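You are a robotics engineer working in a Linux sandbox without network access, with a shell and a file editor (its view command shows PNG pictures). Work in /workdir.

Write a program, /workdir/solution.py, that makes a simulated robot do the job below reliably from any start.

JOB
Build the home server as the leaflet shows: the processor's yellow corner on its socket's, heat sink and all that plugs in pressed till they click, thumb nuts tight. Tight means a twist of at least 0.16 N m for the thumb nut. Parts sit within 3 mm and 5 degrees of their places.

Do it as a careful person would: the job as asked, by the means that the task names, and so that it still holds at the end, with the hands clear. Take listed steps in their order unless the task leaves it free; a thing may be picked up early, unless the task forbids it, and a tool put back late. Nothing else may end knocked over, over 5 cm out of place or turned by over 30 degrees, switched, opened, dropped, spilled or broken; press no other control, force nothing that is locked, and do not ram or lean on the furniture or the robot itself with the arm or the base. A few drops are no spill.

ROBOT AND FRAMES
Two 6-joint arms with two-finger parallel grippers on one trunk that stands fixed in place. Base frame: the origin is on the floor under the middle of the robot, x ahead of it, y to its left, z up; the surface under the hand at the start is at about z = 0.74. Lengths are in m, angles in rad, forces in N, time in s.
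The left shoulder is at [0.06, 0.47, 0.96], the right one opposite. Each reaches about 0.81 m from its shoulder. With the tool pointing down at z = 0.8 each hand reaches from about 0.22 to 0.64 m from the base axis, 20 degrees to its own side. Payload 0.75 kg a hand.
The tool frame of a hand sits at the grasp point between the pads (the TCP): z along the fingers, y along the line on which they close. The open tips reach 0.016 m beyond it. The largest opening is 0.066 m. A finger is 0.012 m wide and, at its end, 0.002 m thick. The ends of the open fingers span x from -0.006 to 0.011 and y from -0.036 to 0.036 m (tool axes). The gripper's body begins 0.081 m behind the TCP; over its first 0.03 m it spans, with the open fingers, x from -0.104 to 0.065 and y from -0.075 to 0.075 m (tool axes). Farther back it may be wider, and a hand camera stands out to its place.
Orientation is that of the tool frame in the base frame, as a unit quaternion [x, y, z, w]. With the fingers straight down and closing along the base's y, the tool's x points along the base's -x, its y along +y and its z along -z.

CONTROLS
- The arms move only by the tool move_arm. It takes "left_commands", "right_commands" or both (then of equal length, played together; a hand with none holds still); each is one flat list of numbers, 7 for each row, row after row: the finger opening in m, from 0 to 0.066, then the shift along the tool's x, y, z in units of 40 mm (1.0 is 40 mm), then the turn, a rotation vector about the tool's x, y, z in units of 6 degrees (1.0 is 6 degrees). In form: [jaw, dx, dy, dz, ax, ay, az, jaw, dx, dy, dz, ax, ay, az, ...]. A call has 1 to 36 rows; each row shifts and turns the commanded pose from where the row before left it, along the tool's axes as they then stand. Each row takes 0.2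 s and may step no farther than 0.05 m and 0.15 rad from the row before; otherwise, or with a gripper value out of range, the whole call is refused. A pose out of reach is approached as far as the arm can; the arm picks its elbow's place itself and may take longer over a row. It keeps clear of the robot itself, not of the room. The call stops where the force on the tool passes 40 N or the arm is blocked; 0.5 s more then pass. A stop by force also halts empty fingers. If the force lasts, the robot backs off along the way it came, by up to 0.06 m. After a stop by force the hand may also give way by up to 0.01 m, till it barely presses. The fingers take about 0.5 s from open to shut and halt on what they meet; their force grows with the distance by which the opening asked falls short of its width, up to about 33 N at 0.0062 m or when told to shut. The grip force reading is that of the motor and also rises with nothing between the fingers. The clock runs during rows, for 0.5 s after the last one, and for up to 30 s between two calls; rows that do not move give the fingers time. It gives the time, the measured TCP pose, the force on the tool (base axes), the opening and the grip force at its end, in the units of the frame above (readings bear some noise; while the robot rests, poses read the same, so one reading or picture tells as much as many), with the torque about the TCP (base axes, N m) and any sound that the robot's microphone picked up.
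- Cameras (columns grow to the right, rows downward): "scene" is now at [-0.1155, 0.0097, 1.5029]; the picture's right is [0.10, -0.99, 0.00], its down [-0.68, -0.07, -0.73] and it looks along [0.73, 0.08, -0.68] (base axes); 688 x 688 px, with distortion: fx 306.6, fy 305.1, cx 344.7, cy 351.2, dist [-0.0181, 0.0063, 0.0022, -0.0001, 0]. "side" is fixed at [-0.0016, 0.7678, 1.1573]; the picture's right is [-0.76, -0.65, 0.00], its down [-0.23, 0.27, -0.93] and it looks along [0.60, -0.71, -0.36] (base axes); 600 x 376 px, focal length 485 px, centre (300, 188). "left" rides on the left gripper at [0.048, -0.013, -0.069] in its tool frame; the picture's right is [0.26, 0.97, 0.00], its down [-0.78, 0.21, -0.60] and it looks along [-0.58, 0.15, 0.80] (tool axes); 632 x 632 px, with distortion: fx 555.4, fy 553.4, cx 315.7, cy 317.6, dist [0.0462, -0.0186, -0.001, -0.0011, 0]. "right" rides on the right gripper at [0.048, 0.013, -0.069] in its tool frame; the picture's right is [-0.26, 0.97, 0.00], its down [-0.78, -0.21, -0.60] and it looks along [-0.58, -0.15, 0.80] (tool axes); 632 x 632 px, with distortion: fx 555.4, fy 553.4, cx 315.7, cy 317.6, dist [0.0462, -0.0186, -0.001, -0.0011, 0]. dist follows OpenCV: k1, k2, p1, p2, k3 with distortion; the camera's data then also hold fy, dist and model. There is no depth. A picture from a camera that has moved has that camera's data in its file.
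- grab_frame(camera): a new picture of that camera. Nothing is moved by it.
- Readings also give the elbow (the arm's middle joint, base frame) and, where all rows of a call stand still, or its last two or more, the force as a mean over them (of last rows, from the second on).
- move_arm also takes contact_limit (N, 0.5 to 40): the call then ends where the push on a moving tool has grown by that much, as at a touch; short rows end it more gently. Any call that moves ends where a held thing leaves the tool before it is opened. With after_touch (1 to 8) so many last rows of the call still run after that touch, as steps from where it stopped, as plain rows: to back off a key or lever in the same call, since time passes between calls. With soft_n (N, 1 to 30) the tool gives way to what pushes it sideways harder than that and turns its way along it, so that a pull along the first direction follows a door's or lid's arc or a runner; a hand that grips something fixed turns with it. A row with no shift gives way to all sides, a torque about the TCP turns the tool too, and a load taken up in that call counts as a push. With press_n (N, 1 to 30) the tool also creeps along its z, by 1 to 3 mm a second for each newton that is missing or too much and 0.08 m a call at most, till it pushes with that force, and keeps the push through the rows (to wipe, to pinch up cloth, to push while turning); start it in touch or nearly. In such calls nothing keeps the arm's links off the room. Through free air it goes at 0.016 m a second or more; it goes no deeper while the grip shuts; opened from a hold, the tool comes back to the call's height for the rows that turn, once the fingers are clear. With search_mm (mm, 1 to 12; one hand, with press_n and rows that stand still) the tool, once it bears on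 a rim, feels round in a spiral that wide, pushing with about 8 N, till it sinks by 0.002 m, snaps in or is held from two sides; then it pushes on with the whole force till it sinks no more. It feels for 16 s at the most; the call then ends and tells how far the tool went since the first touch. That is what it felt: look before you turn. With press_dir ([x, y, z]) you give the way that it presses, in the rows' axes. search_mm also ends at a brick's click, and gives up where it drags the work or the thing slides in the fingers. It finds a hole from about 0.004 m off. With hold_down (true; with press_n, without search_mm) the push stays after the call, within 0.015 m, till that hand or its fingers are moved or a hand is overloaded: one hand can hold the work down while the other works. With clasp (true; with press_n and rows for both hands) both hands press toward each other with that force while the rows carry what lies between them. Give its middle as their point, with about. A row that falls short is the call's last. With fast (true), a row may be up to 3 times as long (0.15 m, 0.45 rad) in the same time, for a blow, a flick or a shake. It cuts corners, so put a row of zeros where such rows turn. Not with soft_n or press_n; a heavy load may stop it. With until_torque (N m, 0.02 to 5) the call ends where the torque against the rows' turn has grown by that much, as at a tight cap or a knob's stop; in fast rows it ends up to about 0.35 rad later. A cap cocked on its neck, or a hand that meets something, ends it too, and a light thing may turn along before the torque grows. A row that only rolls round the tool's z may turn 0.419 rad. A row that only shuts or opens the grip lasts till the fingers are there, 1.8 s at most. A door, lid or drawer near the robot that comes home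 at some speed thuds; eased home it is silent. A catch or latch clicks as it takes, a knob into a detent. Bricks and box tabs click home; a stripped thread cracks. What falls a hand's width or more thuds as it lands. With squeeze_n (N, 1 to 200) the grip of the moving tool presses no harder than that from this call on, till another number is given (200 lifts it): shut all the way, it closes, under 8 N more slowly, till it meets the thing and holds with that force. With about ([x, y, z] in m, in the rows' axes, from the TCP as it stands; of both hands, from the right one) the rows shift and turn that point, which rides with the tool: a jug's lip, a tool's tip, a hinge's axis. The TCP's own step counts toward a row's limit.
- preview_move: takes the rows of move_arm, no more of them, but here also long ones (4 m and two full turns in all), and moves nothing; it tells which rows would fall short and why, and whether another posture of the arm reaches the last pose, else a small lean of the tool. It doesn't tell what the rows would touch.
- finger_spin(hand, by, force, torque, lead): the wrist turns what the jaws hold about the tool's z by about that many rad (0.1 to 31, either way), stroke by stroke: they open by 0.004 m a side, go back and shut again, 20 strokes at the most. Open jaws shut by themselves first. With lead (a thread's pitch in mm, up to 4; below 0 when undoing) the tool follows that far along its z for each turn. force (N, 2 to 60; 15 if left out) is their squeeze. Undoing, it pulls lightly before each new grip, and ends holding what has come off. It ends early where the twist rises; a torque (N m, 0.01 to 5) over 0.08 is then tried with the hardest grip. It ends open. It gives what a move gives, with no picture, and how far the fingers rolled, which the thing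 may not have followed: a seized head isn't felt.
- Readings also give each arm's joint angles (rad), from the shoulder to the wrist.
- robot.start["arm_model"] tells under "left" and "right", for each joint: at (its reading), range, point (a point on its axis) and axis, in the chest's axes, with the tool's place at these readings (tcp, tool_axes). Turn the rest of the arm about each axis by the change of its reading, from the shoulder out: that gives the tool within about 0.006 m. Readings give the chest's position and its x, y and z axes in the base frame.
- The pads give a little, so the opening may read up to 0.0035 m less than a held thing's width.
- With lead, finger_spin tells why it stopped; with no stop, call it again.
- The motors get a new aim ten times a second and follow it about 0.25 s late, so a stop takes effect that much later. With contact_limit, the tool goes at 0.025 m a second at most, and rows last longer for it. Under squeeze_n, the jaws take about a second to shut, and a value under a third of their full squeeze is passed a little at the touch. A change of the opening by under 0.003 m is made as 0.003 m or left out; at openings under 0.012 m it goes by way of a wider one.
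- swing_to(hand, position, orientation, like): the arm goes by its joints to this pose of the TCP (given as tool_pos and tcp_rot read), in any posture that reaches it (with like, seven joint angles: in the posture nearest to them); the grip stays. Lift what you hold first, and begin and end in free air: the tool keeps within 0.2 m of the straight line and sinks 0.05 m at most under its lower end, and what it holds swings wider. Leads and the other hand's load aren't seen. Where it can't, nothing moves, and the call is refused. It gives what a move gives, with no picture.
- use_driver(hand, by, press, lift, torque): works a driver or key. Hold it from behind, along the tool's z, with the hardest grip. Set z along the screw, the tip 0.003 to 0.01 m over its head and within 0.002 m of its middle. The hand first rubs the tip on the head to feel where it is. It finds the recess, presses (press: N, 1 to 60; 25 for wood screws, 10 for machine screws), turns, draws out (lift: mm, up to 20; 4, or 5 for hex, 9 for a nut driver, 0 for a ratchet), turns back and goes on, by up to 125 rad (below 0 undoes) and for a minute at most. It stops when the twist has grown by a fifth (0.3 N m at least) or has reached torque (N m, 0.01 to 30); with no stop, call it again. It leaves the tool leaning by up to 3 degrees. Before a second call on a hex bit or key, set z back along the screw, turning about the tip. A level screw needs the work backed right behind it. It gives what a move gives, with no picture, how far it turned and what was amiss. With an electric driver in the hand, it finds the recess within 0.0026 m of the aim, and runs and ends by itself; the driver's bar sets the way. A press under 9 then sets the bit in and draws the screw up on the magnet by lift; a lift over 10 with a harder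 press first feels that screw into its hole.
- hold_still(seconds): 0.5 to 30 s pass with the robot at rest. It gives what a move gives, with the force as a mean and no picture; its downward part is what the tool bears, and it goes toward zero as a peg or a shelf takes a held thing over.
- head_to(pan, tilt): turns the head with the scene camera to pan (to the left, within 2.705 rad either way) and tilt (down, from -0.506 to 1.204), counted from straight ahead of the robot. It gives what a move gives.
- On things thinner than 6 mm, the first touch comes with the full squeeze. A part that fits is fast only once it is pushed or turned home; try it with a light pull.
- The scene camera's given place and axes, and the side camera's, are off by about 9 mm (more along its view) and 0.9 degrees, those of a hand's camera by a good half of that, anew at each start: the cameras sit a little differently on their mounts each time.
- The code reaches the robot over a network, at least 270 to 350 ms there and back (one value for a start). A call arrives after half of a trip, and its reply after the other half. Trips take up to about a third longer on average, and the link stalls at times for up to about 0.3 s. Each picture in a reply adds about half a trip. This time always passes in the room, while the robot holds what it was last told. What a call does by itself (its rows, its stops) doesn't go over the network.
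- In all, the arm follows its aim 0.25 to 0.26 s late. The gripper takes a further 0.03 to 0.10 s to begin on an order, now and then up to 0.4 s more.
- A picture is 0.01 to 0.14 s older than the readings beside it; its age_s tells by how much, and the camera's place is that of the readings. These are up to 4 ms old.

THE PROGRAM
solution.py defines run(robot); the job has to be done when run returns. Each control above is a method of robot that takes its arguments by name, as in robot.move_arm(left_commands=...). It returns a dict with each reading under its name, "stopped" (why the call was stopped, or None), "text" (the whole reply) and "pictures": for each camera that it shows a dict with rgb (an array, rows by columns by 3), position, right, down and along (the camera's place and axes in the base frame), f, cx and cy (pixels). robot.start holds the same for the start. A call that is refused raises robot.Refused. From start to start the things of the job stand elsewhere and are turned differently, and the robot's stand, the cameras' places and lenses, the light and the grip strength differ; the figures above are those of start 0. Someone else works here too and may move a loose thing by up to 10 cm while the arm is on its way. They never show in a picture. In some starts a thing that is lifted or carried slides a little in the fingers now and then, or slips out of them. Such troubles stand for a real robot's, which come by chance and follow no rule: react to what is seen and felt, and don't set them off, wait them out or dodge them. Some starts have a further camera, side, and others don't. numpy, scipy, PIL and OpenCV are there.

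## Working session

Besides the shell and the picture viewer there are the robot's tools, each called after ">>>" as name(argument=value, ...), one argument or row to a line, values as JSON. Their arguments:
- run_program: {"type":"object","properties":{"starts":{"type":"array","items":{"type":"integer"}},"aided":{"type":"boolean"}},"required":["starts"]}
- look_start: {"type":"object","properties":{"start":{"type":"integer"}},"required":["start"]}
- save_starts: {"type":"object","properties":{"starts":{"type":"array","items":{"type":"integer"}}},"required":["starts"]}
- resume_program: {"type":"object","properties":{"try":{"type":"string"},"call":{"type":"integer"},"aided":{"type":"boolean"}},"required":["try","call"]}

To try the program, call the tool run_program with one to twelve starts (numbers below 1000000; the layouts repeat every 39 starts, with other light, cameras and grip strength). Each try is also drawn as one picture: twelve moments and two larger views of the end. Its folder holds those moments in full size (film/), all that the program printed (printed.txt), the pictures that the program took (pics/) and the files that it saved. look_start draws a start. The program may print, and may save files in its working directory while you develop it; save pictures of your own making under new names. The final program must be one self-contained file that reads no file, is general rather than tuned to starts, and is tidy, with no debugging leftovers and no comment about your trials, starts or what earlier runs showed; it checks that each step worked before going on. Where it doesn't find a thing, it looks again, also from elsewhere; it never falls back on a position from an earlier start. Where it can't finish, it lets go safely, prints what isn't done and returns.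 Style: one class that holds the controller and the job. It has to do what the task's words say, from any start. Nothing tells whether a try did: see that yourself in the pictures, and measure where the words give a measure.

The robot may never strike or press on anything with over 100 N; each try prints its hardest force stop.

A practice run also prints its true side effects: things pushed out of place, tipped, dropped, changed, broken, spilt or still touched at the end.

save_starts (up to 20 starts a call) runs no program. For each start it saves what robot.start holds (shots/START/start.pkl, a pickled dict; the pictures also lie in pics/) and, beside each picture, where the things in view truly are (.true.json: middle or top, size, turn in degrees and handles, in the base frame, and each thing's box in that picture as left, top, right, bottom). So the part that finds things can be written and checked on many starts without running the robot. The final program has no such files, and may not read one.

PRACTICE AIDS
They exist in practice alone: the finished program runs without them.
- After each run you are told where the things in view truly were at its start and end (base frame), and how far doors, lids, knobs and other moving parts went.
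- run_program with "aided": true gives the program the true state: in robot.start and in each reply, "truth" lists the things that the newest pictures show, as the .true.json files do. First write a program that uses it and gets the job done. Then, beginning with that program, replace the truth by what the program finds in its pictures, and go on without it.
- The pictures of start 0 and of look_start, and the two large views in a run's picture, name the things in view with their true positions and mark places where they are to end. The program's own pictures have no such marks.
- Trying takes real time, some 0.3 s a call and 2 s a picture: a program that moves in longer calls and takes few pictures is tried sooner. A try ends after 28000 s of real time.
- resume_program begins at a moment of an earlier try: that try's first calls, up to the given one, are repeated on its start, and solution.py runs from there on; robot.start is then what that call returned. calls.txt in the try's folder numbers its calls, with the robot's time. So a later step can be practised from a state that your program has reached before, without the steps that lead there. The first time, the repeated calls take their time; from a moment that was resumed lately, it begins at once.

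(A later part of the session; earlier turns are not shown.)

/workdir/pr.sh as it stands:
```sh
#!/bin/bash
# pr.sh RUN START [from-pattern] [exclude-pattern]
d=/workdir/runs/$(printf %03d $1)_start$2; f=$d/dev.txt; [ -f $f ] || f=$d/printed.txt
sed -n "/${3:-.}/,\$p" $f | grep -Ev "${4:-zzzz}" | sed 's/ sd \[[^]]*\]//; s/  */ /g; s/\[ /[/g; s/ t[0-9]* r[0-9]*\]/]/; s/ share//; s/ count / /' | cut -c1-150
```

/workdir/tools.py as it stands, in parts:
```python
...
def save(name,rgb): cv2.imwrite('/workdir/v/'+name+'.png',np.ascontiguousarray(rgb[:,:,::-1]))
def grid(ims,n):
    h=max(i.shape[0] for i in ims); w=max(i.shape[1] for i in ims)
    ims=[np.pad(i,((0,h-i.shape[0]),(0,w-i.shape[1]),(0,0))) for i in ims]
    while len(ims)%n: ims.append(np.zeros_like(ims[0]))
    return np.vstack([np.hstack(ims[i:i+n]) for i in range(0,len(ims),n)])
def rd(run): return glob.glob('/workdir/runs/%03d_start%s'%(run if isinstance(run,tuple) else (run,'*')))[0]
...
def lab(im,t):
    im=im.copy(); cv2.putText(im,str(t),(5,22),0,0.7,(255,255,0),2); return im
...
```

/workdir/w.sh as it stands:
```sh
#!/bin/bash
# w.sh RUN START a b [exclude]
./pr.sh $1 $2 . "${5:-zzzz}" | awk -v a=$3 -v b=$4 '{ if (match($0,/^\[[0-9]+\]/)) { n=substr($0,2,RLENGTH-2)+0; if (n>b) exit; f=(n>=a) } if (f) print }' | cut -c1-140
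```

```bash
cd /workdir && cat src/70_job.py; cat devtail.py build.py ed.py tools.py
```

```text
    # ------------------------------------------------------------ the thumb nuts

    def roll(self, side, opening, angle, step=0.41, **options):
        """Sets the fingers, then rolls the tool about its own axis to an angle, counted clockwise from mid-range."""
        way = np.sign(self.chain[side]["axis"][5] @ self.chain[side]["tool"][:3, 2])
        self.jaw[side] = opening
        by = angle - way * self.aim[side][5]
        count = int(abs(by) / step) + 1
        rows = [opening, 0, 0, 0, 0, 0, 0] + [opening, 0, 0, 0, 0, 0, by / count / (6 * DEG)] * count
        reply = self.call("move_arm", **{f"{side}_commands": rows}, **options)
        self.aim[side] = self.angles[side] if reply["stopped"] else np.r_[self.aim[side][:5], way * angle]
        self.asked[side] = np.r_[self.asked[side][:5], self.angles[side][5]]
        return reply

    def centre_on(self, side, name, aside=0.0012):
        """Puts the open fingers evenly round a nut on its post, which then lies aside of the tool's axis."""
        axes = rot("z", yaw_of(self.where(side) @ frame(axes=DOWN))) @ DOWN
        goal = frame(self.goal_of(name)[:3, 3] + 0.0215 * UP, axes) @ frame((-aside, 0, 0))
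        self.settle(side, goal, within=1.3 * MM, lean=3 * DEG)
        if self.trend[side][LIFTING].any():
            # With their commands still leading, shoulder and elbow would creep on while the wrist rolls.
            self.trend[side] = np.where(LIFTING, 0, self.trend[side])
            at_rest = self.angles[side] + self.sag[side] + self.strain(side, PINCH, -UP)
            self.play({side: [np.where(LIFTING, at_rest, self.aim[side])]}, step=0.02, still=0)

    def twist_of(self, side, name, angle):
        """The torque that a nut bears: what a short turn takes with it in the fingers, less what it takes without."""
        self.set_jaw(side, NUT_OPENING)
        self.see(self.look(other(side)), "chassis", [spread_of((1.5, 1.5, 0, 0, 0, 0.5))], 0.33)
        self.centre_on(side, name)
        self.roll(side, NUT_OPENING, angle - 0.2)
        self.centre_on(side, name, PINCH[0])
        idle = self.roll(side, NUT_OPENING, angle, 0.08)[f"{side}_moment"][2]
        torque = self.roll(side, 0, angle + 0.34, 0.08)[f"{side}_moment"][2] - idle
        if self.gap[side] < 0.018:
            raise Trouble(f"the {name} is not on its post")
        return torque

    def tighten(self, side, name, twists):
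        """Gives a nut that has stopped a few short, hard turns; tells by the twists so far whether it is tight."""
        for angle in (-0.34, -0.17, 0.0):
            twists.append(self.twist_of(side, name, angle))
            if twists[-1] > 1.35 * TIGHT or sum(torque > TIGHT for torque in twists) > 1:
                return True
            if max(twists) < TIGHT / 2:
                break
        return False

    def screw_down(self, side, name):
        """Turns a nut down its post, stroke by stroke, till it is tight; as it seats, the fingers may roll off it."""
        brisk, twists = min(4, self.rise_of(name) / MM - 1.5), []
        if self.where(side)[2, 2] > -np.cos(5 * DEG):
            self.set_jaw(side, NUT_OPENING)
            self.centre_on(side, name)
        for stroke in range(13):
            self.roll(side, NUT_OPENING, -2.8)
            self.centre_on(side, name)
            stopped = self.roll(side, 0, 2.8, 0.41 if stroke < brisk else 0.17, until_torque=0.15)["stopped"]
            if (stopped or self.gap[side] < 0.0215) and self.tighten(side, name, twists):
                self.set_jaw(side, NUT_OPENING)
                self.believe(name, self.bound[name][1], spread_of((0.4, 0.4, 2, 0.5, 0.5, 1)), "chassis")
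                return
        raise Trouble(f"the {name} does not get tight")

    def pass_over(self, name):
        """Lays a nut on the front of the cover, where the right hand can take it."""
        if not self.held["left"]:
            self.park("right")
            across = np.clip(self.where("chassis")[1, 3] / MM, -60, 60)
            self.fetch("left", name, "chassis", spot((across, -70, 130)))
        self.set_down("left", name)

    # ------------------------------------------------------------ the job

    def fit(self, name):
        """Takes a part from wherever it is to its seat and makes it fast."""
        side, kind = hand_for(name), kind_of(name)
        if kind == "nut" and side == "right" and self.parent[name] not in ("chassis", side):
            self.pass_over(name)
        if kind in REACH:
            self.park(other(side))
        else:
            self.watch(other(side), name)
        if not self.held[side]:
            self.fetch(side, name, "chassis", spot(PARTS[name]["seat"]))
        if not self.entered(name):
            self.heard = ""
            self.carry_over(side, name)
            self.enter(side, name)
        elif kind in REACH:
            self.watch(other(side), name)
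        if kind == "tube":
            self.run_down(side, name)
        elif kind == "cover":
            self.bed_down(side, name)
        elif kind in PLUGS:
            self.press_home(side, name)
        tool = self.where(side)
        self.aim_aside(name, 0)
        self.let_go(side, name)
        if kind == "nut":
            self.screw_down(side, name)
        self.lift(side, 0.042, start=None if kind == "nut" else tool)
        seated = self.sits(side if kind == "processor" else other(side), name)
        if kind in PLUGS and not self.has_clicked():
            raise Trouble(f"the {name} has not clicked")
        if not (seated or self.has_clicked() or self.sits(side, name)):
            raise Trouble(f"the {name} does not sit in its place")
        self.believe(name, spot(PARTS[name]["seat"]), spread_of((0.4, 0.4, 0.2, 0.2, 0.2, 0.4)), "chassis")
        self.fitted.add(name)
        self.nested.update({name} - {"clear cover"})

    def lose(self, side):
        """Notes that a part has left the fingers; it is expected on whatever was under it."""
        name, self.held[side] = self.held[side], None
        part = PARTS[name]
        on_chassis, on_tray = (inv(self.where(support)) @ self.where(name) for support in ("chassis", part["on"]))
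        if norm(on_chassis[:2, 3] - spot(part["seat"])[:2, 3]) < 0.005:
            support, place = "chassis", spot(part["seat"])
        elif "clear cover" in self.fitted and (np.abs(on_chassis[:2, 3]) < (0.115, 0.095)).all():
            support, place = "chassis", lying(*on_chassis[:2, 3], 0, part["seat"][2] * MM)
        elif norm(on_tray[:2, 3] - spot(part["home"])[:2, 3]) < 0.01:
            support, place = part["on"], lying(*on_tray[:2, 3], yaw_of(on_tray), part["home"][2] * MM)
        else:
            support, place = part["on"], lying(*on_tray[:2, 3], yaw_of(on_tray), 0.003)
        self.believe(name, place, spread_of((2, 2, 2.5, 1, 1, 2)), support)

    def withdraw(self, side):
        """Takes a hand up and away from whatever it touches."""
        self.relax(side)
        name = self.held[side]
        if name and not self.still_holds(side):
            self.lose(side)
        elif name and self.entered(name):
            self.let_go(side, name)
        if not self.held[side] and self.jaw[side] == 0:
            self.set_jaw(side, self.gap[side] + 0.012)
        if self.where(side)[2, 3] < TABLE_Z + 0.22:
            if self.held[side]:
                self.lift(side, 0.05)
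            else:
                self.back_off(side)

    def regroup(self, name):
        """Gets the hands free after a mishap and finds the chassis and a part anew."""
        for side in SIDES:
            self.withdraw(side)
        for side in SIDES:
            self.park(side)
        self.locate(self.look("scene"), "chassis", 0.3)
        self.find("right" if self.held["left"] else "left", "chassis")
        self.confirmed = {"chassis"}
        if name and name not in self.held.values():
            side = hand_for(name) if self.parent[name] == "chassis" else SIDES[TRAYS.index(self.parent[name])]
            self.park(other(side))
            before = self.where(name)
            self.find(side, name)
            if norm(apart(self.where(name), before)[:2]) < 0.005:
                self.confirmed.add(name)

    def persist(self, step, name=None):
        """Does a step of the job; after a mishap it looks again and takes the step up from there."""
        self.confirmed, self.misses = set(), 0
        for attempt in range(9):
            try:
                if attempt:
                    self.regroup(name)
                return step()
            except (Trouble, self.robot.Refused) as trouble:
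                print(f"Trouble: {trouble}")
        raise Trouble(f"the {name} could not be fitted" if name else "the trays could not be put back")

    def install(self, names):
        """Fits the first of these parts, with the chassis stood within reach for it."""
        name, side = names[0], hand_for(names[0])
        if self.held[side] and not self.entered(name) and not self.suit_goal(side, name):
            self.put_back(side, name)
        if not any(self.held.values()):
            self.stage(names)
            self.make_way(name)
        self.fit(name)

    def give_up(self):
        """Lays down whatever the hands hold and takes them clear."""
        busy = list(SIDES)
        for side in SIDES * 3:
            try:
                if side in busy:
                    self.withdraw(side)
                    if self.held[side]:
                        self.put_back(side, self.held[side])
                    self.park(side)
                    busy.remove(side)
            except (Trouble, self.robot.Refused) as trouble:
                print(f"The {side} hand is not yet clear: {trouble}")

    def build(self):
        names = [name for name in PARTS if name not in self.fitted]
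        try:
            self.survey()
            while names:
                self.persist(lambda: self.install(names), names[0])
                names.pop(0)
            self.persist(self.tidy_up)
            for side in SIDES:
                self.park(side)
            print("The server is built.")
        except (Trouble, self.robot.Refused) as trouble:
            self.give_up()
            print(f"Stopped: {trouble}. Not done: {', '.join(names) or 'tidying up'}.")


def run(robot):
    ServerBuilder(robot).build()
import pickle, time, sys, traceback
sys.path.insert(0,'/workdir')
np.set_printoptions(suppress=True,precision=1,linewidth=200)
def mm(v): return np.array2string(np.asarray(v)/UNITS[:len(v)],precision=1,floatmode='fixed').replace('\n','')
LOG=open('dev.txt','w',buffering=1)
_print=print
def print(*a,**k):
    _print(*a,file=LOG)
    if k.get('loud',True): _print(*a)
class Spy:
    def __init__(s,r): s.r=r; s.start=r.start; s.Refused=r.Refused; s.n=0; s.truth=r.start.get('truth'); s.log=[]; s.t=0; s.spent={}
    def __getattr__(s,k):
        f=getattr(s.r,k)
        def g(**a):
            s.n+=1; t0=time.time(); r=f(**a); s.spent[k]=s.spent.get(k,0)+time.time()-t0
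            if r.get('truth'): s.truth=r['truth']
            if 't' in r: s.t=r['t']
            s.last={x:y for x,y in r.items() if x not in('pictures','truth')}
            s.log.append((k,a,s.last))
            if r.get('stopped'): print('   !call',s.n,k,r['stopped'][:130],loud='torque' not in r['stopped'])
            if r.get('heard'): print('   !heard',s.n,str(r['heard'])[:100],loud='snap' not in str(r['heard']))
            return r
        return g
class Dev(ServerBuilder):
    keep=True
    def __init__(s,robot):
        s.np=0; s.t0=time.time(); s.pic=None
        if 'RESUME' in globals() and robot.start['t']>1:
            s.robot=Spy(robot); st,n,s.robot.start=pickle.load(open(RESUME,'rb')); s.__dict__.update(st); s.robot.n=n; s.cache={}; s.note(robot.start)
        else: super().__init__(Spy(robot))
    def mark(s,tag=''):
        pickle.dump((s.state(),s.robot.n,{k:v for k,v in s.robot.start.items() if k!='pictures'}),open('c%03d.pkl'%s.robot.n,'wb')); s.say('MARK',tag)
    def say(s,*a,loud=False): print('[%d t%.0f r%.0f]'%(s.robot.n,s.robot.t,time.time()-s.t0),*a,loud=loud)
    def state(s): return {k:v for k,v in s.__dict__.items() if k not in('robot','cache','pic','t0','stand_')}
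    def look(s,camera):
        pic=super().look(camera); s.np+=1; pic['n']=s.np
        pic['show']=(255*(pic['rgb']/255.)**0.65).astype(np.uint8)
        if s.keep:
            st=s.state(); st['cov']=st['cov'].astype(np.float32); st.pop('stand')
            pickle.dump(({**{k:v for k,v in pic.items() if k not in('show','rgb','hidden')},'jpg':cv2.imencode('.jpg',pic['rgb'],[1,97])[1],'hid':cv2.imencode('.png',pic['hidden'])[1] if 'hidden' in pic else None},st,s.robot.truth),open('p%03d.pkl'%s.np,'wb'))
        cv2.imwrite('o%03d.jpg'%s.np,pic['show'][:,:,::-1],[1,80])
        return pic
    def match(s,pic,name,extra=0.0):
        f=super().match(pic,name,extra)
        s.say(' pic',pic['n'],pic['camera'][:5],name,'share %.2f count %d'%(f['share'],f['count']),'move',mm(f['move']))
        return f
    def accept(s,f):
        super().accept(f); pic=s.pic
        if 'edges' in f:
            for (u,v),h in zip(pixels(pic,carry(f['pose'],f['edges']['points'])),f['hit']): cv2.circle(pic['show'],(int(u*16),int(v*16)),12,(0,255,255) if h>0.4 else (255,0,0),-1,cv2.LINE_AA,4)
            cv2.imwrite('o%03d.jpg'%pic['n'],pic['show'][:,:,::-1],[1,80])
    def see(s,pic,*a,**k): s.pic=pic; return super().see(pic,*a,**k)
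    def hunt(s,pic,name,*a,**k):
        s.pic=pic; old=s.where(name) if name in s.value else None; r=super().hunt(pic,name,*a,**k)
        s.say('HUNT',pic['n'],name,r,mm(apart(s.where(name),old)) if r and old is not None else '',loud=bool(r and old is not None and norm(apart(s.where(name),old)[:2])>0.012)); return r
    def settle(s,side,goal,*a,**k):
        n=s.robot.n; e=apart(goal,s.where(side)); r=super().settle(side,goal,*a,**k)
        s.say(' settle',s.robot.n-n,mm(e),'->',mm(apart(goal,s.where(side))))
        return r
    def bear(s,side,pose,point,force,**k):
        r=super().bear(side,pose,point,force,**k); force=force[0]
        s.say(' bear',np.asarray(force),'F',np.array(r.get(side+'_mean force')),s.rel(s.held[side]) if s.held[side] else mm(apart(s.where(side),pose)),'gap %.1f'%(s.gap[side]*1e3))
        return r
    def route(s,*a):
        r=super().route(*a)
        if r[0]>0.2: s.say(' TRAVEL risk %.2f'%r[0])
        return r
    def strain(s,side,point,force):
        if point is PINCH: s.say('  haul',side,'pull',force[:2],'F',s.force[side],'gap %.1f'%(s.gap[side]*1e3),'at',mm(carry(s.where(side),PINCH)))
        return super().strain(side,point,force)
    def choose_holds(s,sides,name,path,o):
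        c,g=super().choose_holds(sides,name,path,o); s.say('HOLD',name,c,'of',len(path),*['%s %s tilt %.0f'%(x,mm(T[:3,3]),np.arccos(-T[2,2])/DEG) for x,T in g.items()],'goal',mm(path[-1][:2,3]),'%.1f'%(yaw_of(path[-1])/DEG)); return c,g
    def choose_grip(s,side,name,place):
        r=super().choose_grip(side,name,place); s.say('GRIP',side,name,'merit %.2f'%r[0],mm(r[1][:3,3]),'tilt %.0f'%(np.arccos(-r[1][2,2])/DEG)); return r
    def shove(s,name,*goal):
        s.mark('shove '+name); super().shove(name,*goal); s.pos(name)
    def install(s,names):
        s.mark('install '+names[0]); super().install(names); s.tr(names[0])
    def tidy_up(s): s.mark('tidy'); super().tidy_up()
    def regroup(s,name): s.say('REGROUP',name,loud=True); s.mark('regroup'); super().regroup(name)
    def survey(s):
        if not s.home: super().survey()
        s.say('edge %.3f'%s.table_edge); s.pos('chassis','parts tray','cover tray','clear cover'); s.calib()
    def sits(s,camera,name):
        r=super().sits(camera,name); s.say('SITS',name,r,s.rel(name)); return r
    def screw_down(s,side,name): s.mark('screw '+name); super().screw_down(side,name)
    def roll(s,side,opening,angle,*a,**k):
        r=super().roll(side,opening,angle,*a,**k)
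        s.say(' roll jaw %.0f to %.2f q6 %.3f Mz %.2f gap %.1f'%(opening*1e3,angle,s.angles[side][5],r[side+'_moment'][2],s.gap[side]*1e3),'stop' if r['stopped'] else ''); return r
    def twist_of(s,side,name,a):
        r=super().twist_of(side,name,a); s.say('TWIST %.2f'%r,name); return r
    def pos(s,*names):
        for n in names: T=s.where(n); s.say('POS',n,mm(T[:3,3]),'yaw %.1f tilt %.1f'%(yaw_of(T)/DEG,np.arccos(min(T[2,2],1))/DEG))
    def calib(s):
        for side in SIDES:
            sd=np.sqrt(np.diag(s.cov)); s.say(side,'joints',s.value[side+' joints']/DEG,'sd',np.round(sd[s.index[side+' joints']]/DEG,2).tolist(),'eye',mm(s.value[side+' camera'][:3,3]))
    def rel(s,name): return mm(untwist(inv(s.goal_of(name))@s.where(name)))
    def tr(s,name):
        T=s.robot.truth or []; ch=[t for t in T if t['name']=='server chassis']
        for t in T:
            if t['name'] in name and ch: s.say('   truth',t['name'],t['yaw'],t['tilt'],'in chassis',mm(carry(inv(lying(*ch[0]['centre'][:2],ch[0]['yaw']*DEG)),t['centre'])))
    def end(s): pickle.dump(s.robot.log,open('log.pkl','wb')); s.say('end',{k:int(v) for k,v in s.robot.spent.items()},'cpu %.0f'%time.process_time(),loud=True)
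def run(robot):
    print(time.ctime(),loud=False); d=Dev(robot)
    try: experiment(d)
    except Exception: print(traceback.format_exc())
    d.end()
import sys,glob
s=''.join(open(f).read() for f in sorted(glob.glob('/workdir/src/*.py')))
open('/workdir/core.py','w').write(s)
if len(sys.argv)>1 and sys.argv[1]!='final':
    s+='\n\n'+open('/workdir/devtail.py').read()+'\n\n'+open('/workdir/'+sys.argv[1]).read()
if len(sys.argv)>2: s+='\nRESUME=%r\n'%glob.glob('/workdir/runs/%03d_start%s/c%03d.pkl'%(int(sys.argv[2]),sys.argv[3],int(sys.argv[4])))[0]
if len(sys.argv)>1: open('/workdir/solution.py','w').write(s); compile(s,'solution.py','exec')
def sub(f,a,b,n=1):
    f=f if '.' in f else {'g':'src/10_geom.py','a':'src/20_arm.py','m':'src/30_models.py','v':'src/40_vision.py','c':'src/50_class.py','p':'src/60_parts.py'}[f]
    s=open(f).read(); assert s.count(a)>=1,(f,a); assert n==0 or s.count(a)==1,('many',a); open(f,'w').write(s.replace(a,b))
def redef(f,name,new):
    """replace the function/method called name"""
    import re
    f=f if '.' in f else {'g':'src/10_geom.py','a':'src/20_arm.py','m':'src/30_models.py','v':'src/40_vision.py','c':'src/50_class.py','p':'src/60_parts.py'}[f]
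    L=open(f).read().split('\n'); i=[k for k,l in enumerate(L) if re.match(r'\s*def %s\('%name,l)]; assert len(i)==1,(name,i); i=i[0]
    ind=len(L[i])-len(L[i].lstrip()); j=i+1
    while j<len(L) and (not L[j].strip() or len(L[j])-len(L[j].lstrip())>ind): j+=1
    while not L[j-1].strip(): j-=1
    L[i:j]=new.strip('\n').split('\n') if new.strip() else []
    if not new.strip():
        while i<len(L)-1 and not L[i].strip(): del L[i]
    open(f,'w').write('\n'.join(L))
import numpy as np, cv2, json, pickle, glob, os
def load(png):
    p=json.load(open(png[:-4]+'.json'))
    p['rgb']=cv2.imread(png)[:,:,::-1].copy()
    return p
def camT(p):
    Rm=np.c_[p['right'],p['down'],p['along']]
    u,_,vt=np.linalg.svd(Rm)
    T=np.eye(4); T[:3,:3]=u@vt; T[:3,3]=p['position']; return T
def proj(p,P,T=None):
    T=camT(p) if T is None else T
    Q=(np.asarray(P,float)-T[:3,3])@T[:3,:3]
    x=Q[...,0]/Q[...,2]; y=Q[...,1]/Q[...,2]
    k1,k2,p1,p2,k3=p.get('dist',[0]*5)
    r2=x*x+y*y; s=1+r2*(k1+r2*(k2+r2*k3))
    xd=x*s+2*p1*x*y+p2*(r2+2*x*x); yd=y*s+p1*(r2+2*y*y)+2*p2*x*y
    return np.stack([p['f']*xd+p['cx'],p.get('fy',p['f'])*yd+p['cy']],-1)
def rays(p,uv):
    K=np.array([[p['f'],0,p['cx']],[0,p.get('fy',p['f']),p['cy']],[0,0,1]])
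    n=cv2.undistortPoints(np.asarray(uv,float).reshape(-1,1,2),K,np.array(p.get('dist',[0]*5),float)).reshape(-1,2)
    return np.c_[n,np.ones(len(n))]
def onplane(p,uv,z,T=None):
    T=camT(p) if T is None else T
    d=rays(p,uv)@T[:3,:3].T
    return T[:3,3]+d*((z-T[2,3])/d[:,2])[:,None]
def top(p,z,x0,x1,y0,y1,res,T=None):
    xs=np.arange(x1,x0,-res); ys=np.arange(y1,y0,-res)
    X,Y=np.meshgrid(xs,ys,indexing='ij')
    uv=proj(p,np.stack([X,Y,np.full_like(X,z)],-1),T).astype(np.float32)
    return cv2.remap(p['rgb'],uv[...,0],uv[...,1],cv2.INTER_CUBIC)
def save(name,rgb): cv2.imwrite('/workdir/v/'+name+'.png',np.ascontiguousarray(rgb[:,:,::-1]))
def grid(ims,n):
    h=max(i.shape[0] for i in ims); w=max(i.shape[1] for i in ims)
    ims=[np.pad(i,((0,h-i.shape[0]),(0,w-i.shape[1]),(0,0))) for i in ims]
    while len(ims)%n: ims.append(np.zeros_like(ims[0]))
    return np.vstack([np.hstack(ims[i:i+n]) for i in range(0,len(ims),n)])
def rd(run): return glob.glob('/workdir/runs/%03d_start%s'%(run if isinstance(run,tuple) else (run,'*')))[0]
def ov(run,ns,k=0.7,per=3,name='a'): save(name,cv2.resize(grid([lab(cv2.imread(rd(run)+'/o%03d.jpg'%n)[:,:,::-1],n) for n in ns],per),None,fx=k,fy=k,interpolation=cv2.INTER_AREA))
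def pk(run,n):
    pic,st,T=pickle.load(open(rd(run)+f'/p{n:03d}.pkl','rb'))
    if 'jpg' in pic:
        import core
        pic['rgb']=cv2.imdecode(pic['jpg'],1); st['cov']=st['cov'].astype(float); st['stand']=core.skin(core.STAND,15)
        if pic['hid'] is not None: pic['hidden']=cv2.imdecode(pic['hid'],0)
    return pic,st,T
def lab(im,t):
    im=im.copy(); cv2.putText(im,str(t),(5,22),0,0.7,(255,255,0),2); return im
def bright(im,g=0.7): return (255*(im/255.)**g).astype(np.uint8)
def crop(im,x,y,w,h,k,g=0.5):
    c=cv2.resize(bright(im[y:y+h,x:x+w],g),None,fx=k,fy=k,interpolation=cv2.INTER_CUBIC)
    for u in range((x+19)//20*20,x+w,20): cv2.putText(c,str(u),(int((u-x+.5)*k),10),0,0.35,(255,255,0)); cv2.line(c,(int((u-x+.5)*k),0),(int((u-x+.5)*k),14),(255,255,0))
    for v in range((y+19)//20*20,y+h,20): cv2.putText(c,str(v),(0,int((v-y+.5)*k)),0,0.35,(255,255,0)); cv2.line(c,(0,int((v-y+.5)*k)),(14,int((v-y+.5)*k)),(255,255,0))
    return c
def plan(p,T,z,x0,x1,y0,y1,res=0.25,g=0.6,step=10):
    """view of plane z (mm, body frame; T = camera in body) with a mm grid"""
    xs=np.arange(x0,x1,res); ys=np.arange(y1,y0,-res)
    X,Y=np.meshgrid(xs,ys)
    uv=proj(p,np.stack([X,Y,np.full_like(X,z)],-1)/1000,T).astype(np.float32)
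    im=bright(cv2.remap(p['rgb'],uv[...,0],uv[...,1],cv2.INTER_CUBIC),g)
    for x in range(int(np.ceil(x0/step))*step,int(x1),step):
        u=int(round((x-x0)/res)); cv2.putText(im,str(x),(u-8,10),0,0.33,(255,255,0))
        for y in range(int(np.ceil(y0/step))*step,int(y1),step):
            v=int(round((y1-y)/res)); cv2.drawMarker(im,(u,v),(255,0,0),0,3)
    for y in range(int(np.ceil(y0/step))*step,int(y1),step): cv2.putText(im,str(y),(0,int(round((y1-y)/res))+3),0,0.33,(255,255,0))
    return im
def restore(run,n):
    import core
    pic,st,T=pk(run,n); d=core.ServerBuilder.__new__(core.ServerBuilder); d.__dict__.update(st); d.cache={}
    return d,pic,T
def scatter(sets,title='',w=520,h=380):
    im=np.full((h,w,3),255,np.uint8); X=np.concatenate([s[0] for s in sets]); Y=np.concatenate([s[1] for s in sets])
    x0,x1,y0,y1=X.min(),X.max()+1e-9,Y.min(),Y.max()+1e-9
    px=lambda x:int(45+(x-x0)/(x1-x0)*(w-60)); py=lambda y:int(h-25-(y-y0)/(y1-y0)*(h-50))
    for v in np.linspace(x0,x1,6): cv2.line(im,(px(v),0),(px(v),h),(220,)*3); cv2.putText(im,'%.3g'%v,(px(v)-15,h-8),0,0.4,(0,0,0))
    for v in np.linspace(y0,y1,6): cv2.line(im,(0,py(v)),(w,py(v)),(220,)*3); cv2.putText(im,'%.3g'%v,(2,py(v)),0,0.4,(0,0,0))
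    for xs,ys,c in sets:
        for x,y in zip(xs,ys): cv2.circle(im,(px(x),py(y)),3,c,-1)
    cv2.putText(im,title,(w//2,15),0,0.5,(0,0,0)); return im
def overlay(p,f,g=0.6,k=1):
    import core
    im=cv2.resize(bright(p['rgb'],g),None,fx=k,fy=k,interpolation=cv2.INTER_CUBIC)
    if 'edges' in f:
        for (u,v),h in zip((core.pixels(p,core.carry(f['pose'],f['edges']['points']))+0.5)*k-0.5,f['hit']): cv2.circle(im,(int(u*16),int(v*16)),14,(0,255,255) if h>0.4 else (255,0,0),-1,cv2.LINE_AA,4)
    return im
def around(p,f,k=2,g=0.6,m=20,size=None):
    import core
    uv=core.pixels(p,core.carry(f['pose'],f['edges']['points'])); a=np.maximum(uv.min(0)-m,0).astype(int); b=(uv.max(0)+m).astype(int)
    if size: k=size/(b-a).max()
    return overlay(p,f,g,k)[int(a[1]*k):int(b[1]*k),int(a[0]*k):int(b[0]*k)]
def wire(p,blocks,pose,k=4,g=0.6,m=15,size=None,color=(0,255,255)):
    import core, itertools
    segs=[]
    for b in blocks:
        if b['round']:
            c=(b['low']+b['high'])/2; r=(b['high']-b['low'])[0]/2; a=np.linspace(0,2*np.pi,25)
            for z in (b['low'][2],b['high'][2]): segs.append(np.c_[c[0]+r*np.cos(a),c[1]+r*np.sin(a),np.full(25,z)])
        else:
            C=np.array(list(itertools.product(*zip(b['low'],b['high']))))
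            segs+=[np.linspace(C[i],C[j],5) for i in range(8) for j in range(i) if bin(i^j).count('1')==1]
    U=[core.pixels(p,core.carry(pose,s/1000)) for s in segs]; A=np.concatenate(U); h,w=p['rgb'].shape[:2]
    a=np.clip(A.min(0)-m,0,[w-40,h-40]).astype(int); b=np.clip(A.max(0)+m,a+30,[w,h]).astype(int)
    if size: k=size/(b-a).max()
    im=cv2.resize(bright(p['rgb'][a[1]:b[1],a[0]:b[0]],g),None,fx=k,fy=k,interpolation=cv2.INTER_CUBIC); raw=im.copy()
    for u in U: cv2.polylines(im,[(((u-a+0.5)*k-0.5)*16).astype(np.int32)],False,color,1,cv2.LINE_AA,4)
    return im,raw
```

```bash
cd /workdir && python3 -c "
from tools import *
ims=[]
for run,ns in (((45,234),(162,163,164)),((45,250),(195,196,197)),((45,242),(142,143,144)),((45,245),(142,143,144))):
    ims+=[lab(cv2.imread(rd(run)+'/o%03d.jpg'%n)[:,:,::-1],'%d %d'%(run[1],n)) for n in ns]
save('a',cv2.resize(grid(ims,3),None,fx=0.7,fy=0.7,interpolation=cv2.INTER_AREA))
"
```

```text
(no output)
```

View /workdir/v/a.png

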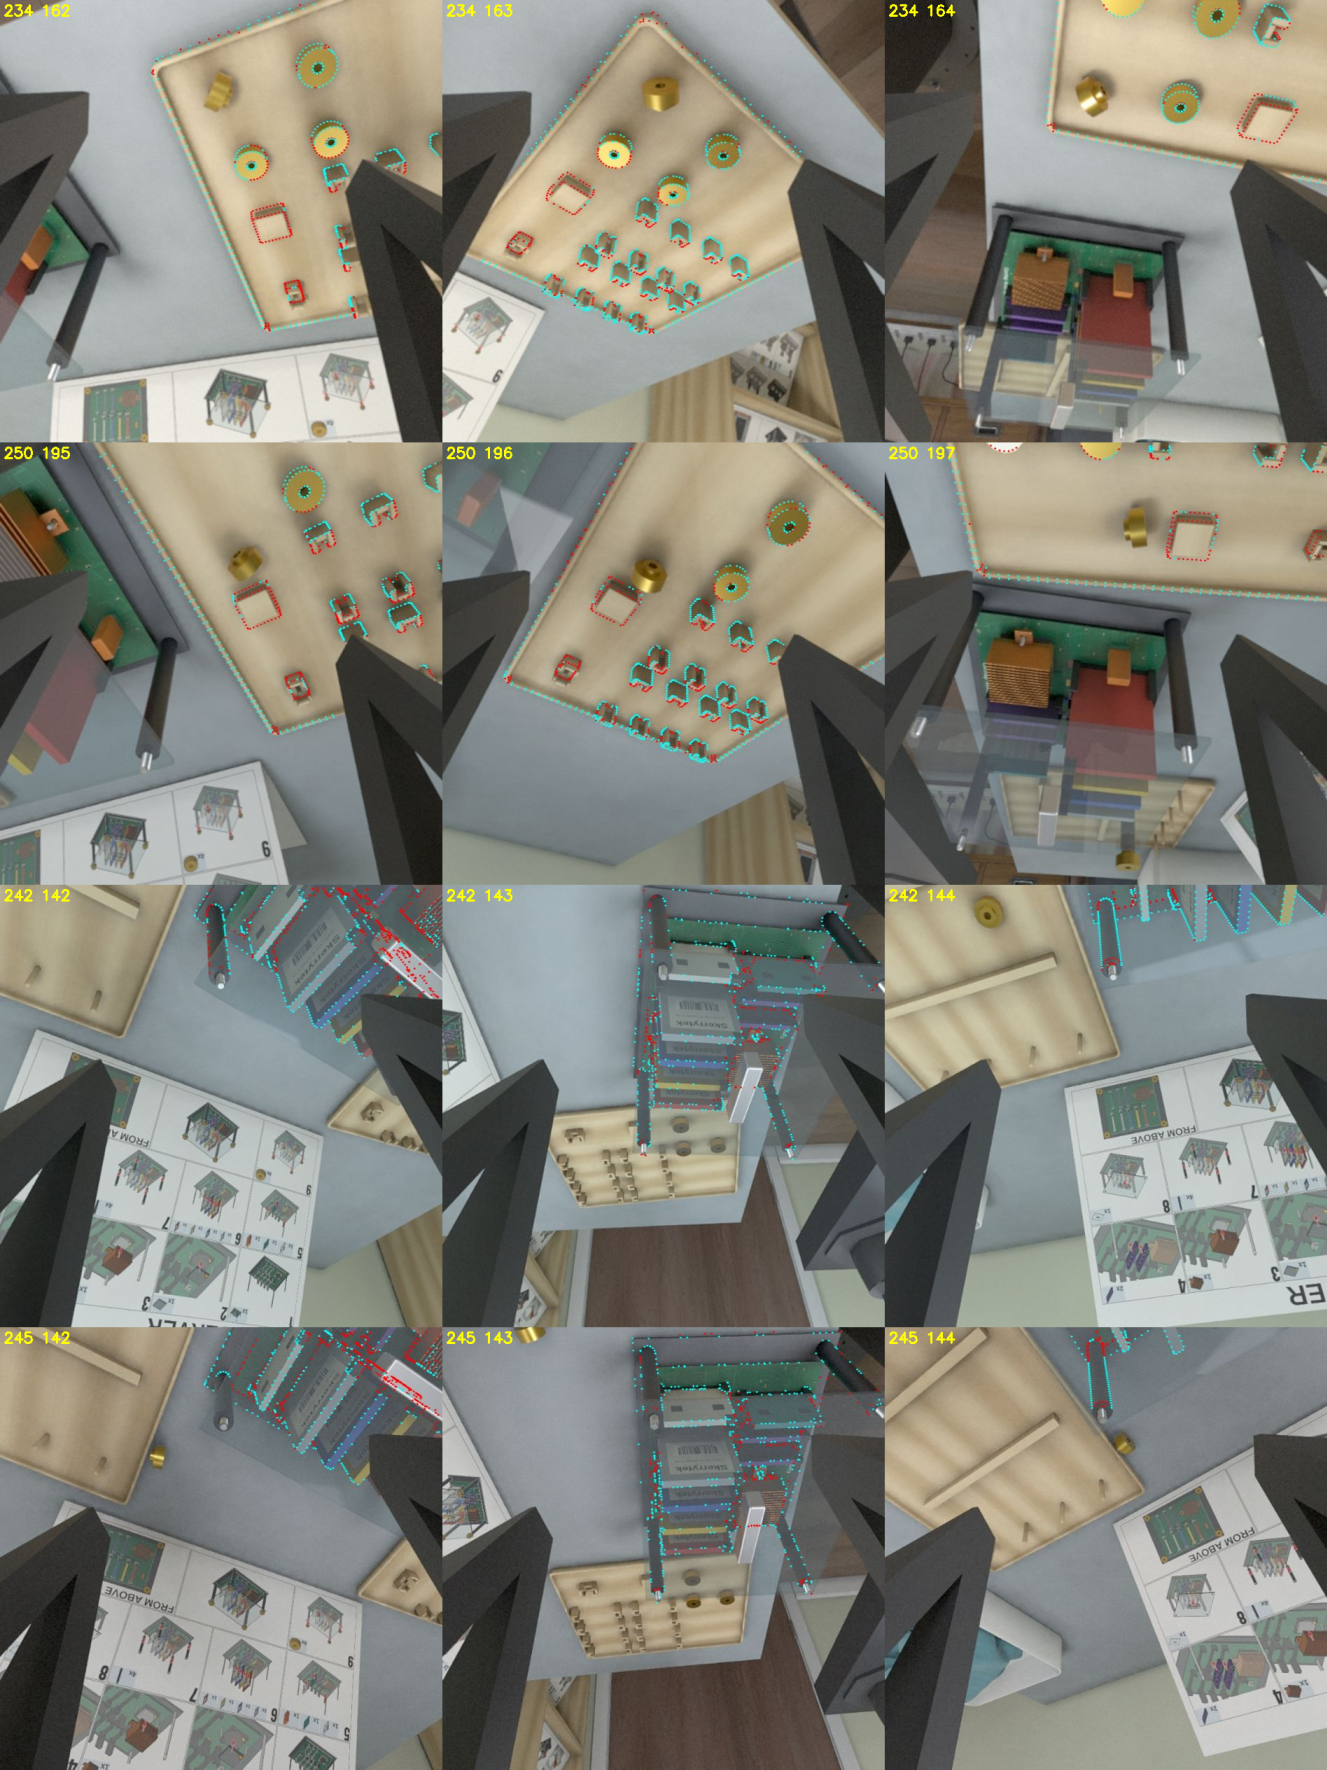

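```bash
cd /workdir && cat q15.py; grep -n "MARK screw" runs/045_start242/dev.txt; ./w.sh 45 242 672 700 | cut -c1-170 | head -50
```

```text
import pickle,sys,glob,numpy as np,core
from core import *
np.set_printoptions(suppress=True,precision=2,linewidth=200,floatmode='fixed')
def replay(d):
    """per call and side: angles, commanded angles, joint torques as read"""
    L=pickle.load(open(d+'/log.pkl','rb')); st,n,start=pickle.load(open(sorted(glob.glob(d+'/c*.pkl'))[0],'rb'))
    b=ServerBuilder.__new__(ServerBuilder); b.chain=st['chain']; b.angles={}; b.gap={}; b.force={}
    b.note(start); cmd={s:forward(b.chain[s],b.angles[s]+SAG) for s in SIDES}; out=[]
    cps={int(f.split('/c')[-1][:-4]):f for f in glob.glob(d+'/c*.pkl')}
    for i,(k,a,r) in enumerate(L,1):
        if 'left_force' not in r: out.append(None); continue
        b.note(r); o={}
        for s in SIDES:
            if s+'_commands' in a:
                for row in np.reshape(a[s+'_commands'],(-1,7)): cmd[s]=cmd[s]@twist(row[1:]*([0.04]*3+[6*DEG]*3))
                if r['stopped']: cmd[s]=forward(b.chain[s],b.angles[s])
            q=b.angles[s].copy(); aim=q.copy()
            for _ in range(4): aim+=np.linalg.solve(jacobian(b.chain[s],aim),apart(cmd[s],forward(b.chain[s],aim)))
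            F=np.array(r.get(s+'_mean force',r[s+'_force']) if r.get(s+'_mean force') is not None else r[s+'_force'])
            tau=-jacobian(b.chain[s],q).T@np.r_[F,r[s+'_moment']]
            o[s]=dict(q=q,aim=aim,tau=tau,pos=np.array(r[s+'_tool_pos']),moved=s+'_commands' in a,F=F,gap=r[s+'_finger_gap'],args=a,t=r['t'])
        out.append(o)
    return out,b
if __name__=='__main__':
    d='runs/%03d_start%s'%(int(sys.argv[1]),sys.argv[2]); s=sys.argv[3]; R,b=replay(d); p=None
    for n in range(int(sys.argv[4]),int(sys.argv[5])+1):
        o=R[n-1]
        if o is None: continue
        o=o[s]
        if p: print(n,'dpos',(o['pos']-p['pos'])*1e3,'dq',(o['q']-p['q'])[:3]*1e3,'e',(o['aim']-o['q'])[:3]*1e3,'tau',o['tau'][:3],'e-tau/K',((o['aim']-o['q'])-o['tau']/STIFFNESS)[1:3]*1e3,'q6 %.1f'%o['q'][5])
        p=o
603:[682 t1450 r1390] MARK screw far right thumb nut
[673] settle 4 [2.4 3.0 -16.1 0.8 -2.1 -0.2] -> [-0.1 0.9 0.8 -0.3 -0.5 -0.1]
[674] pic 138 right chassis 0.56 111 move [-0.2 -0.1 0.1 -0.0 0.0 -0.0]
[674] pic 138 right far right thumb nut 0.84 53 move [0.0 -0.0 -0.1 0.1 -0.0 -0.0]
[674] pic 138 right far right thumb nut 0.82 52 move [0.1 -0.1 -0.2 0.3 0.1 -0.0]
[674] pic 138 right far right thumb nut 0.84 54 move [0.1 -0.2 -0.3 0.2 -0.0 -0.0]
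[676] settle 2 [-0.1 1.5 -1.7 -0.2 -0.7 -0.1] -> [0.0 0.0 -0.9 -0.6 -0.6 0.1]
[677] bear [0. 0. 0.] F [15.8 15.9 2.1] [0.7 -0.9 10.4 -0.3 -0.9 -0.1] gap 22.8
[678] bear [-0. -0. -4.] F [6.5 6. -0.1] [0.1 0.5 10.2 0.1 -0.8 -0.1] gap 22.8
[679] bear [2. 0. -4.] F [13.6 13.5 1.9] [0.2 0.1 6.7 -0.3 -0.8 -0.1] gap 22.8
[680] bear [1.5 0. -3. ] F [0.7 -0.1 -2.5] [0.0 0.4 6.8 -0.7 -0.9 -0.3] gap 22.8
[682] MARK screw far right thumb nut
[683] roll jaw 37 to -2.80 q6 -2.782 Mz -0.12 gap 36.9 
[686] settle 3 [-0.6 -0.1 -4.5 -1.9 1.1 -0.0] -> [0.3 -0.2 0.9 -1.0 -0.2 0.1]
[686] haul right pull [-0. -0.] F [-14.9 -15.6 -1.6] gap 36.9 at [468.2 -81.6 883.5]
[688] roll jaw 0 to 2.80 q6 2.791 Mz 0.08 gap 23.2 
 !heard 689 thud
[689] roll jaw 37 to -2.80 q6 -2.786 Mz -0.08 gap 36.9 
[692] settle 3 [2.0 0.0 -0.6 -0.4 -0.6 0.0] -> [-0.5 -0.7 -0.1 -0.4 -0.0 0.2]
[692] haul right pull [-0. -0.] F [8.3 8.3 -2. ] gap 36.9 at [469.1 -81.2 884.5]
[694] roll jaw 0 to 2.80 q6 2.789 Mz 0.20 gap 5.3 
[696] pic 139 left chassis 0.79 127 move [1.8 -0.7 0.1 -0.0 -0.0 -1.0]
[698] settle 2 [-2.0 -4.2 0.6 -0.1 -0.2 -0.0] -> [-0.5 0.4 0.4 1.2 -0.6 0.2]
[699] roll jaw 37 to -0.54 q6 -0.524 Mz -0.08 gap 37.2 
```

```bash
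cd /workdir && python3 q15.py 45 242 right 680 690; python3 q15.py 45 245 right 708 722; ./w.sh 45 245 708 722 | cut -c1-150
```

```text
681 dpos [0.00 0.00 0.10] dq [ 0.00 -0.17 -0.02] e [  2.13 -20.91 -14.39] tau [ 0.56 -2.57 -3.28] e-tau/K [-11.23   0.05] q6 -0.2
682 dpos [0.40 1.70 0.20] dq [ 0.20 -0.33  0.03] e [  1.92 -20.58 -14.42] tau [0.08 0.05 1.56] e-tau/K [-20.78 -21.28] q6 -0.2
683 dpos [ 0.20 -1.10  0.00] dq [-0.32 -1.04  1.98] e [  2.15 -20.52 -14.56] tau [0.10 0.62 2.66] e-tau/K [-22.84 -26.29] q6 -2.8
684 dpos [-0.80  0.20 -2.80] dq [-0.13  5.27 -0.67] e [  2.16  -7.19 -12.08] tau [ 0.22 -1.57 -3.99] e-tau/K [-1.27  5.51] q6 -2.8
685 dpos [ 0.80  0.90 -0.20] dq [0.10 0.22 0.42] e [  2.06  -3.68 -12.53] tau [-0.01  0.63 -0.47] e-tau/K [ -6.07 -10.46] q6 -2.8
686 dpos [-0.90 -1.00 -2.50] dq [ -0.06  22.85 -34.79] e [  2.12   2.71 -34.54] tau [ 0.14 -2.36 -5.29] e-tau/K [ 11.61 -11.21] q6 -2.8
687 dpos [-0.20 -0.10  0.10] dq [ 0.11 -0.19  0.01] e [  2.00  -6.41 -26.34] tau [-0.07 -1.35 -2.82] e-tau/K [ -1.32 -13.91] q6 -2.8
688 dpos [0.30 1.20 4.10] dq [  1.33   2.72 -18.83] e [ 0.55 -9.01 -7.75] tau [-0.22 -0.74 -2.27] e-tau/K [-6.22  2.24] q6 2.8
689 dpos [-1.70 -1.40 -2.70] dq [0.87 1.02 7.13] e [ -0.20 -10.15 -14.63] tau [ 0.11 -2.68 -4.87] e-tau/K [-0.03  6.83] q6 -2.8
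690 dpos [2.70 0.90 2.30] dq [-0.43 -0.29 -6.95] e [  2.54  -8.49 -20.62] tau [ 0.19 -2.35 -4.33] e-tau/K [ 0.40 -1.53] q6 -2.8
709 dpos [ 0.10 -0.10 -0.50] dq [-0.23  0.35  1.04] e [-2.05  4.15  2.43] tau [0.02 0.55 0.55] e-tau/K [2.09 0.00] q6 -0.3
712 dpos [  5.00   2.30 -14.40] dq [-0.21 15.64 19.38] e [-1.42  4.06 17.04] tau [-0.10  2.05  1.72] e-tau/K [-3.67  9.47] q6 -0.3
713 dpos [-2.40 -0.80 -5.40] dq [-0.37  5.12  8.86] e [-1.04  6.18  8.18] tau [0.22 1.29 0.57] e-tau/K [1.31 5.66] q6 -0.3
714 dpos [0.90 1.20 2.00] dq [ 0.20 -7.84  7.54] e [ -1.24 -16.11   0.64] tau [0.03 0.49 4.08] e-tau/K [-17.94 -17.33] q6 -0.3
716 dpos [ 1.80  0.80 -1.90] dq [-0.59 -0.48  7.21] e [  0.24 -17.04   7.30] tau [-0.24  1.04  4.43] e-tau/K [-20.95 -12.19] q6 -0.3
717 dpos [-2.10 -1.40 -2.00] dq [ 0.18 -1.17  8.87] e [  0.06 -15.85   3.80] tau [-0.20 -0.13  2.27] e-tau/K [-15.37  -6.22] q6 -0.3
718 dpos [ 0.70 -0.10 -1.00] dq [ 0.10 -1.30  5.70] e [ -0.04 -14.56  -1.90] tau [-0.01 -0.32  2.07] e-tau/K [-13.35 -11.02] q6 -0.3
719 dpos [ 1.70  1.60 -0.10] dq [ 0.16  0.34 -0.27] e [ -0.21 -14.90  17.20] tau [0.18 0.93 2.86] e-tau/K [-18.39   4.62] q6 -0.3
720 dpos [-1.20 -1.20 -2.10] dq [-0.20 -1.19  9.23] e [ 0.16 -5.10  0.74] tau [0.28 1.14 3.44] e-tau/K [ -9.40 -14.39] q6 -0.3
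721 dpos [-0.10 -0.70 -2.30] dq [-0.99 -0.53  8.69] e [ 0.95 -5.79  1.29] tau [ 0.10 -1.21 -1.19] e-tau/K [-1.23  6.54] q6 -0.3
722 dpos [-0.10 -0.10 -0.50] dq [-0.97 -3.77  8.60] e [ 0.93 -4.62  0.06] tau [-0.03 -0.56  0.16] e-tau/K [-2.49 -0.65] q6 -0.3
[710] pic 136 left chassis 0.76 122 move [0.3 0.3 -0.3 -0.1 0.0 0.3]
[711] pic 137 right chassis 0.57 158 move [-1.5 1.6 0.4 0.1 0.1 0.0]
[711] pic 137 right far right thumb nut 0.71 46 move [-0.7 -1.2 -0.6 -0.2 0.1 -0.0]
[711] pic 137 right far right thumb nut 0.66 43 move [-1.1 -1.2 -1.2 -0.1 0.4 -0.0]
[711] pic 137 right far right thumb nut 0.68 45 move [-1.1 -1.2 -1.3 -0.1 0.4 -0.0]
[714] settle 3 [5.0 2.6 -18.4 0.3 -1.1 0.3] -> [0.6 -0.4 -0.7 -0.4 -0.2 -0.1]
[715] pic 138 right chassis 0.56 122 move [-0.3 -0.0 0.2 0.0 0.0 -0.0]
[715] pic 138 right far right thumb nut 0.72 47 move [-0.1 -0.2 -0.1 0.0 -0.0 0.0]
[715] pic 138 right far right thumb nut 0.76 49 move [-0.3 -0.2 -0.5 0.0 -0.0 0.0]
[715] pic 138 right far right thumb nut 0.76 49 move [-0.3 -0.2 -0.5 0.0 -0.0 0.0]
[718] settle 3 [1.5 -0.1 -3.7 -0.3 -0.4 -0.2] -> [0.2 0.3 1.4 -0.4 0.1 -0.2]
[719] bear [0. 0. 0.] F [9.2 7.4 0.8] [-2.3 0.6 11.5 0.0 1.0 0.2] gap 22.8
[720] bear [-0. -0. -4.] F [10.8 8.5 0.7] [-0.5 0.2 9.4 -0.1 0.7 0.2] gap 22.8
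[721] bear [2. 0. -4.] F [-2.1 -2.1 -2.3] [0.1 0.5 7.1 -0.1 0.7 -0.2] gap 22.8
[722] bear [1.5 0. -3. ] F [1.5 1.3 -1.5] [0.2 0.4 6.6 -0.2 0.9 -0.3] gap 22.8
 !heard 724 thud
```

```bash
cd /workdir && cat q14.py | head -30; python3 q14.py 2>&1 | cut -c1-170 | tail -50; grep -n "sight_lines" src/*.py
```

```text
import glob,pickle,re,numpy as np
for d in sorted(glob.glob('runs/0[34][0-9]_*')):
    try: L=pickle.load(open(d+'/log.pkl','rb')); t=open(d+'/dev.txt').read()
    except: continue
    for m in re.finditer(r'!call (\d+) move_arm stopped in row (\d+) \((\w+) hand\): the held thing left',t):
        n=int(m.group(1)); side=m.group(3); part=re.findall(r'MARK (.*)',t[:m.start()])[-1]
        last=int(re.findall(r'^\[(\d+) t',t,re.M)[-1]); i=n-1-(last-len(L))
        k=i
        while k>0 and not (L[k][1].get(side+'_commands') and L[k][1][side+'_commands'][0]>0): k-=1
        k+=1
        while not L[k][1].get(side+'_commands'): k+=1
        r0,r=L[k][2],L[i][2]
        print(d[5:],n,part,'row',m.group(2),'calls since grip',i-k,'dt %.1f'%(r['t']-r0['t']),'moved',np.round((np.array(r[side+'_tool_pos'])-r0[side+'_tool_pos'])*1000),'gap0 %.1f'%(r0[side+'_finger_gap']*1e3),r.get('heard'))
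030_start21 828 screw near left thumb nut row 13 calls since grip 0 dt 0.0 moved [0. 0. 0.] gap0 0.0 None
031_start21 818 screw near left thumb nut row 31 calls since grip 0 dt 0.0 moved [0. 0. 0.] gap0 0.0 None
031_start21 846 screw near left thumb nut row 7 calls since grip 0 dt 0.0 moved [0. 0. 0.] gap0 0.0 None
031_start21 877 screw near left thumb nut row 7 calls since grip 0 dt 0.0 moved [0. 0. 0.] gap0 0.0 None
031_start21 904 screw near left thumb nut row 5 calls since grip 0 dt 0.0 moved [0. 0. 0.] gap0 0.0 None
032_start27 629 regroup row 11 calls since grip 25 dt 70.6 moved [-231.  229.  195.] gap0 11.0 thud, thud
032_start6 163 shove chassis row 23 calls since grip 2 dt 8.5 moved [-159. -141.  172.] gap0 34.8 thud, thud, thud
035_start6 165 shove chassis row 22 calls since grip 3 dt 9.3 moved [-160. -138.  152.] gap0 34.8 thud, thud, thud
039_start123 802 screw far right thumb nut row 8 calls since grip 0 dt 0.0 moved [0. 0. 0.] gap0 0.0 None
039_start142 500 install far left spacer tube row 7 calls since grip 1 dt 2.8 moved [ 0. -1. 30.] gap0 13.7 None
039_start142 914 screw far left thumb nut row 34 calls since grip 0 dt 0.0 moved [0. 0. 0.] gap0 0.0 None
040_start156 698 regroup row 2 calls since grip 2 dt 3.2 moved [0. 0. 3.] gap0 5.3 None
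040_start159 813 install near left thumb nut row 8 calls since grip 2 dt 5.2 moved [ -3.   2. 113.] gap0 23.8 None
040_start174 505 shove chassis row 6 calls since grip 1 dt 2.8 moved [-0. -1. 29.] gap0 13.4 None
041_start185 636 install far right thumb nut row 6 calls since grip 2 dt 5.2 moved [-1. -0. 89.] gap0 23.1 None
042_start185 372 install yellow drive row 6 calls since grip 2 dt 5.3 moved [-2. -1. 89.] gap0 6.0 None
042_start212 918 install near left thumb nut row 9 calls since grip 2 dt 5.9 moved [  3.   1. 147.] gap0 23.8 thud
043_start212 814 screw near right thumb nut row 34 calls since grip 0 dt 0.0 moved [0. 0. 0.] gap0 0.0 None
045_start234 96 install heat sink row 6 calls since grip 1 dt 3.0 moved [ 1.  1. 28.] gap0 49.5 None
045_start234 736 install far right thumb nut row 8 calls since grip 2 dt 7.0 moved [  0.   1. 120.] gap0 23.4 None
045_start239 419 install red drive row 25 calls since grip 2 dt 8.9 moved [-128. -229.  170.] gap0 6.1 thud
045_start240 178 install heat sink row 6 calls since grip 1 dt 2.7 moved [-2. -2. 28.] gap0 49.6 None
045_start245 732 screw far right thumb nut row 9 calls since grip 0 dt 0.0 moved [0. 0. 0.] gap0 0.0 None
045_start250 887 screw far right thumb nut row 12 calls since grip 0 dt 0.0 moved [0. 0. 0.] gap0 0.0 None
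045_start250 927 install near right thumb nut row 6 calls since grip 1 dt 2.7 moved [ 0.  0. 28.] gap0 23.1 None
045_start250 945 install near right thumb nut row 7 calls since grip 2 dt 6.0 moved [ -1.   0. 107.] gap0 23.5 None
src/40_vision.py:20:def sight_lines(pic, uv):
```

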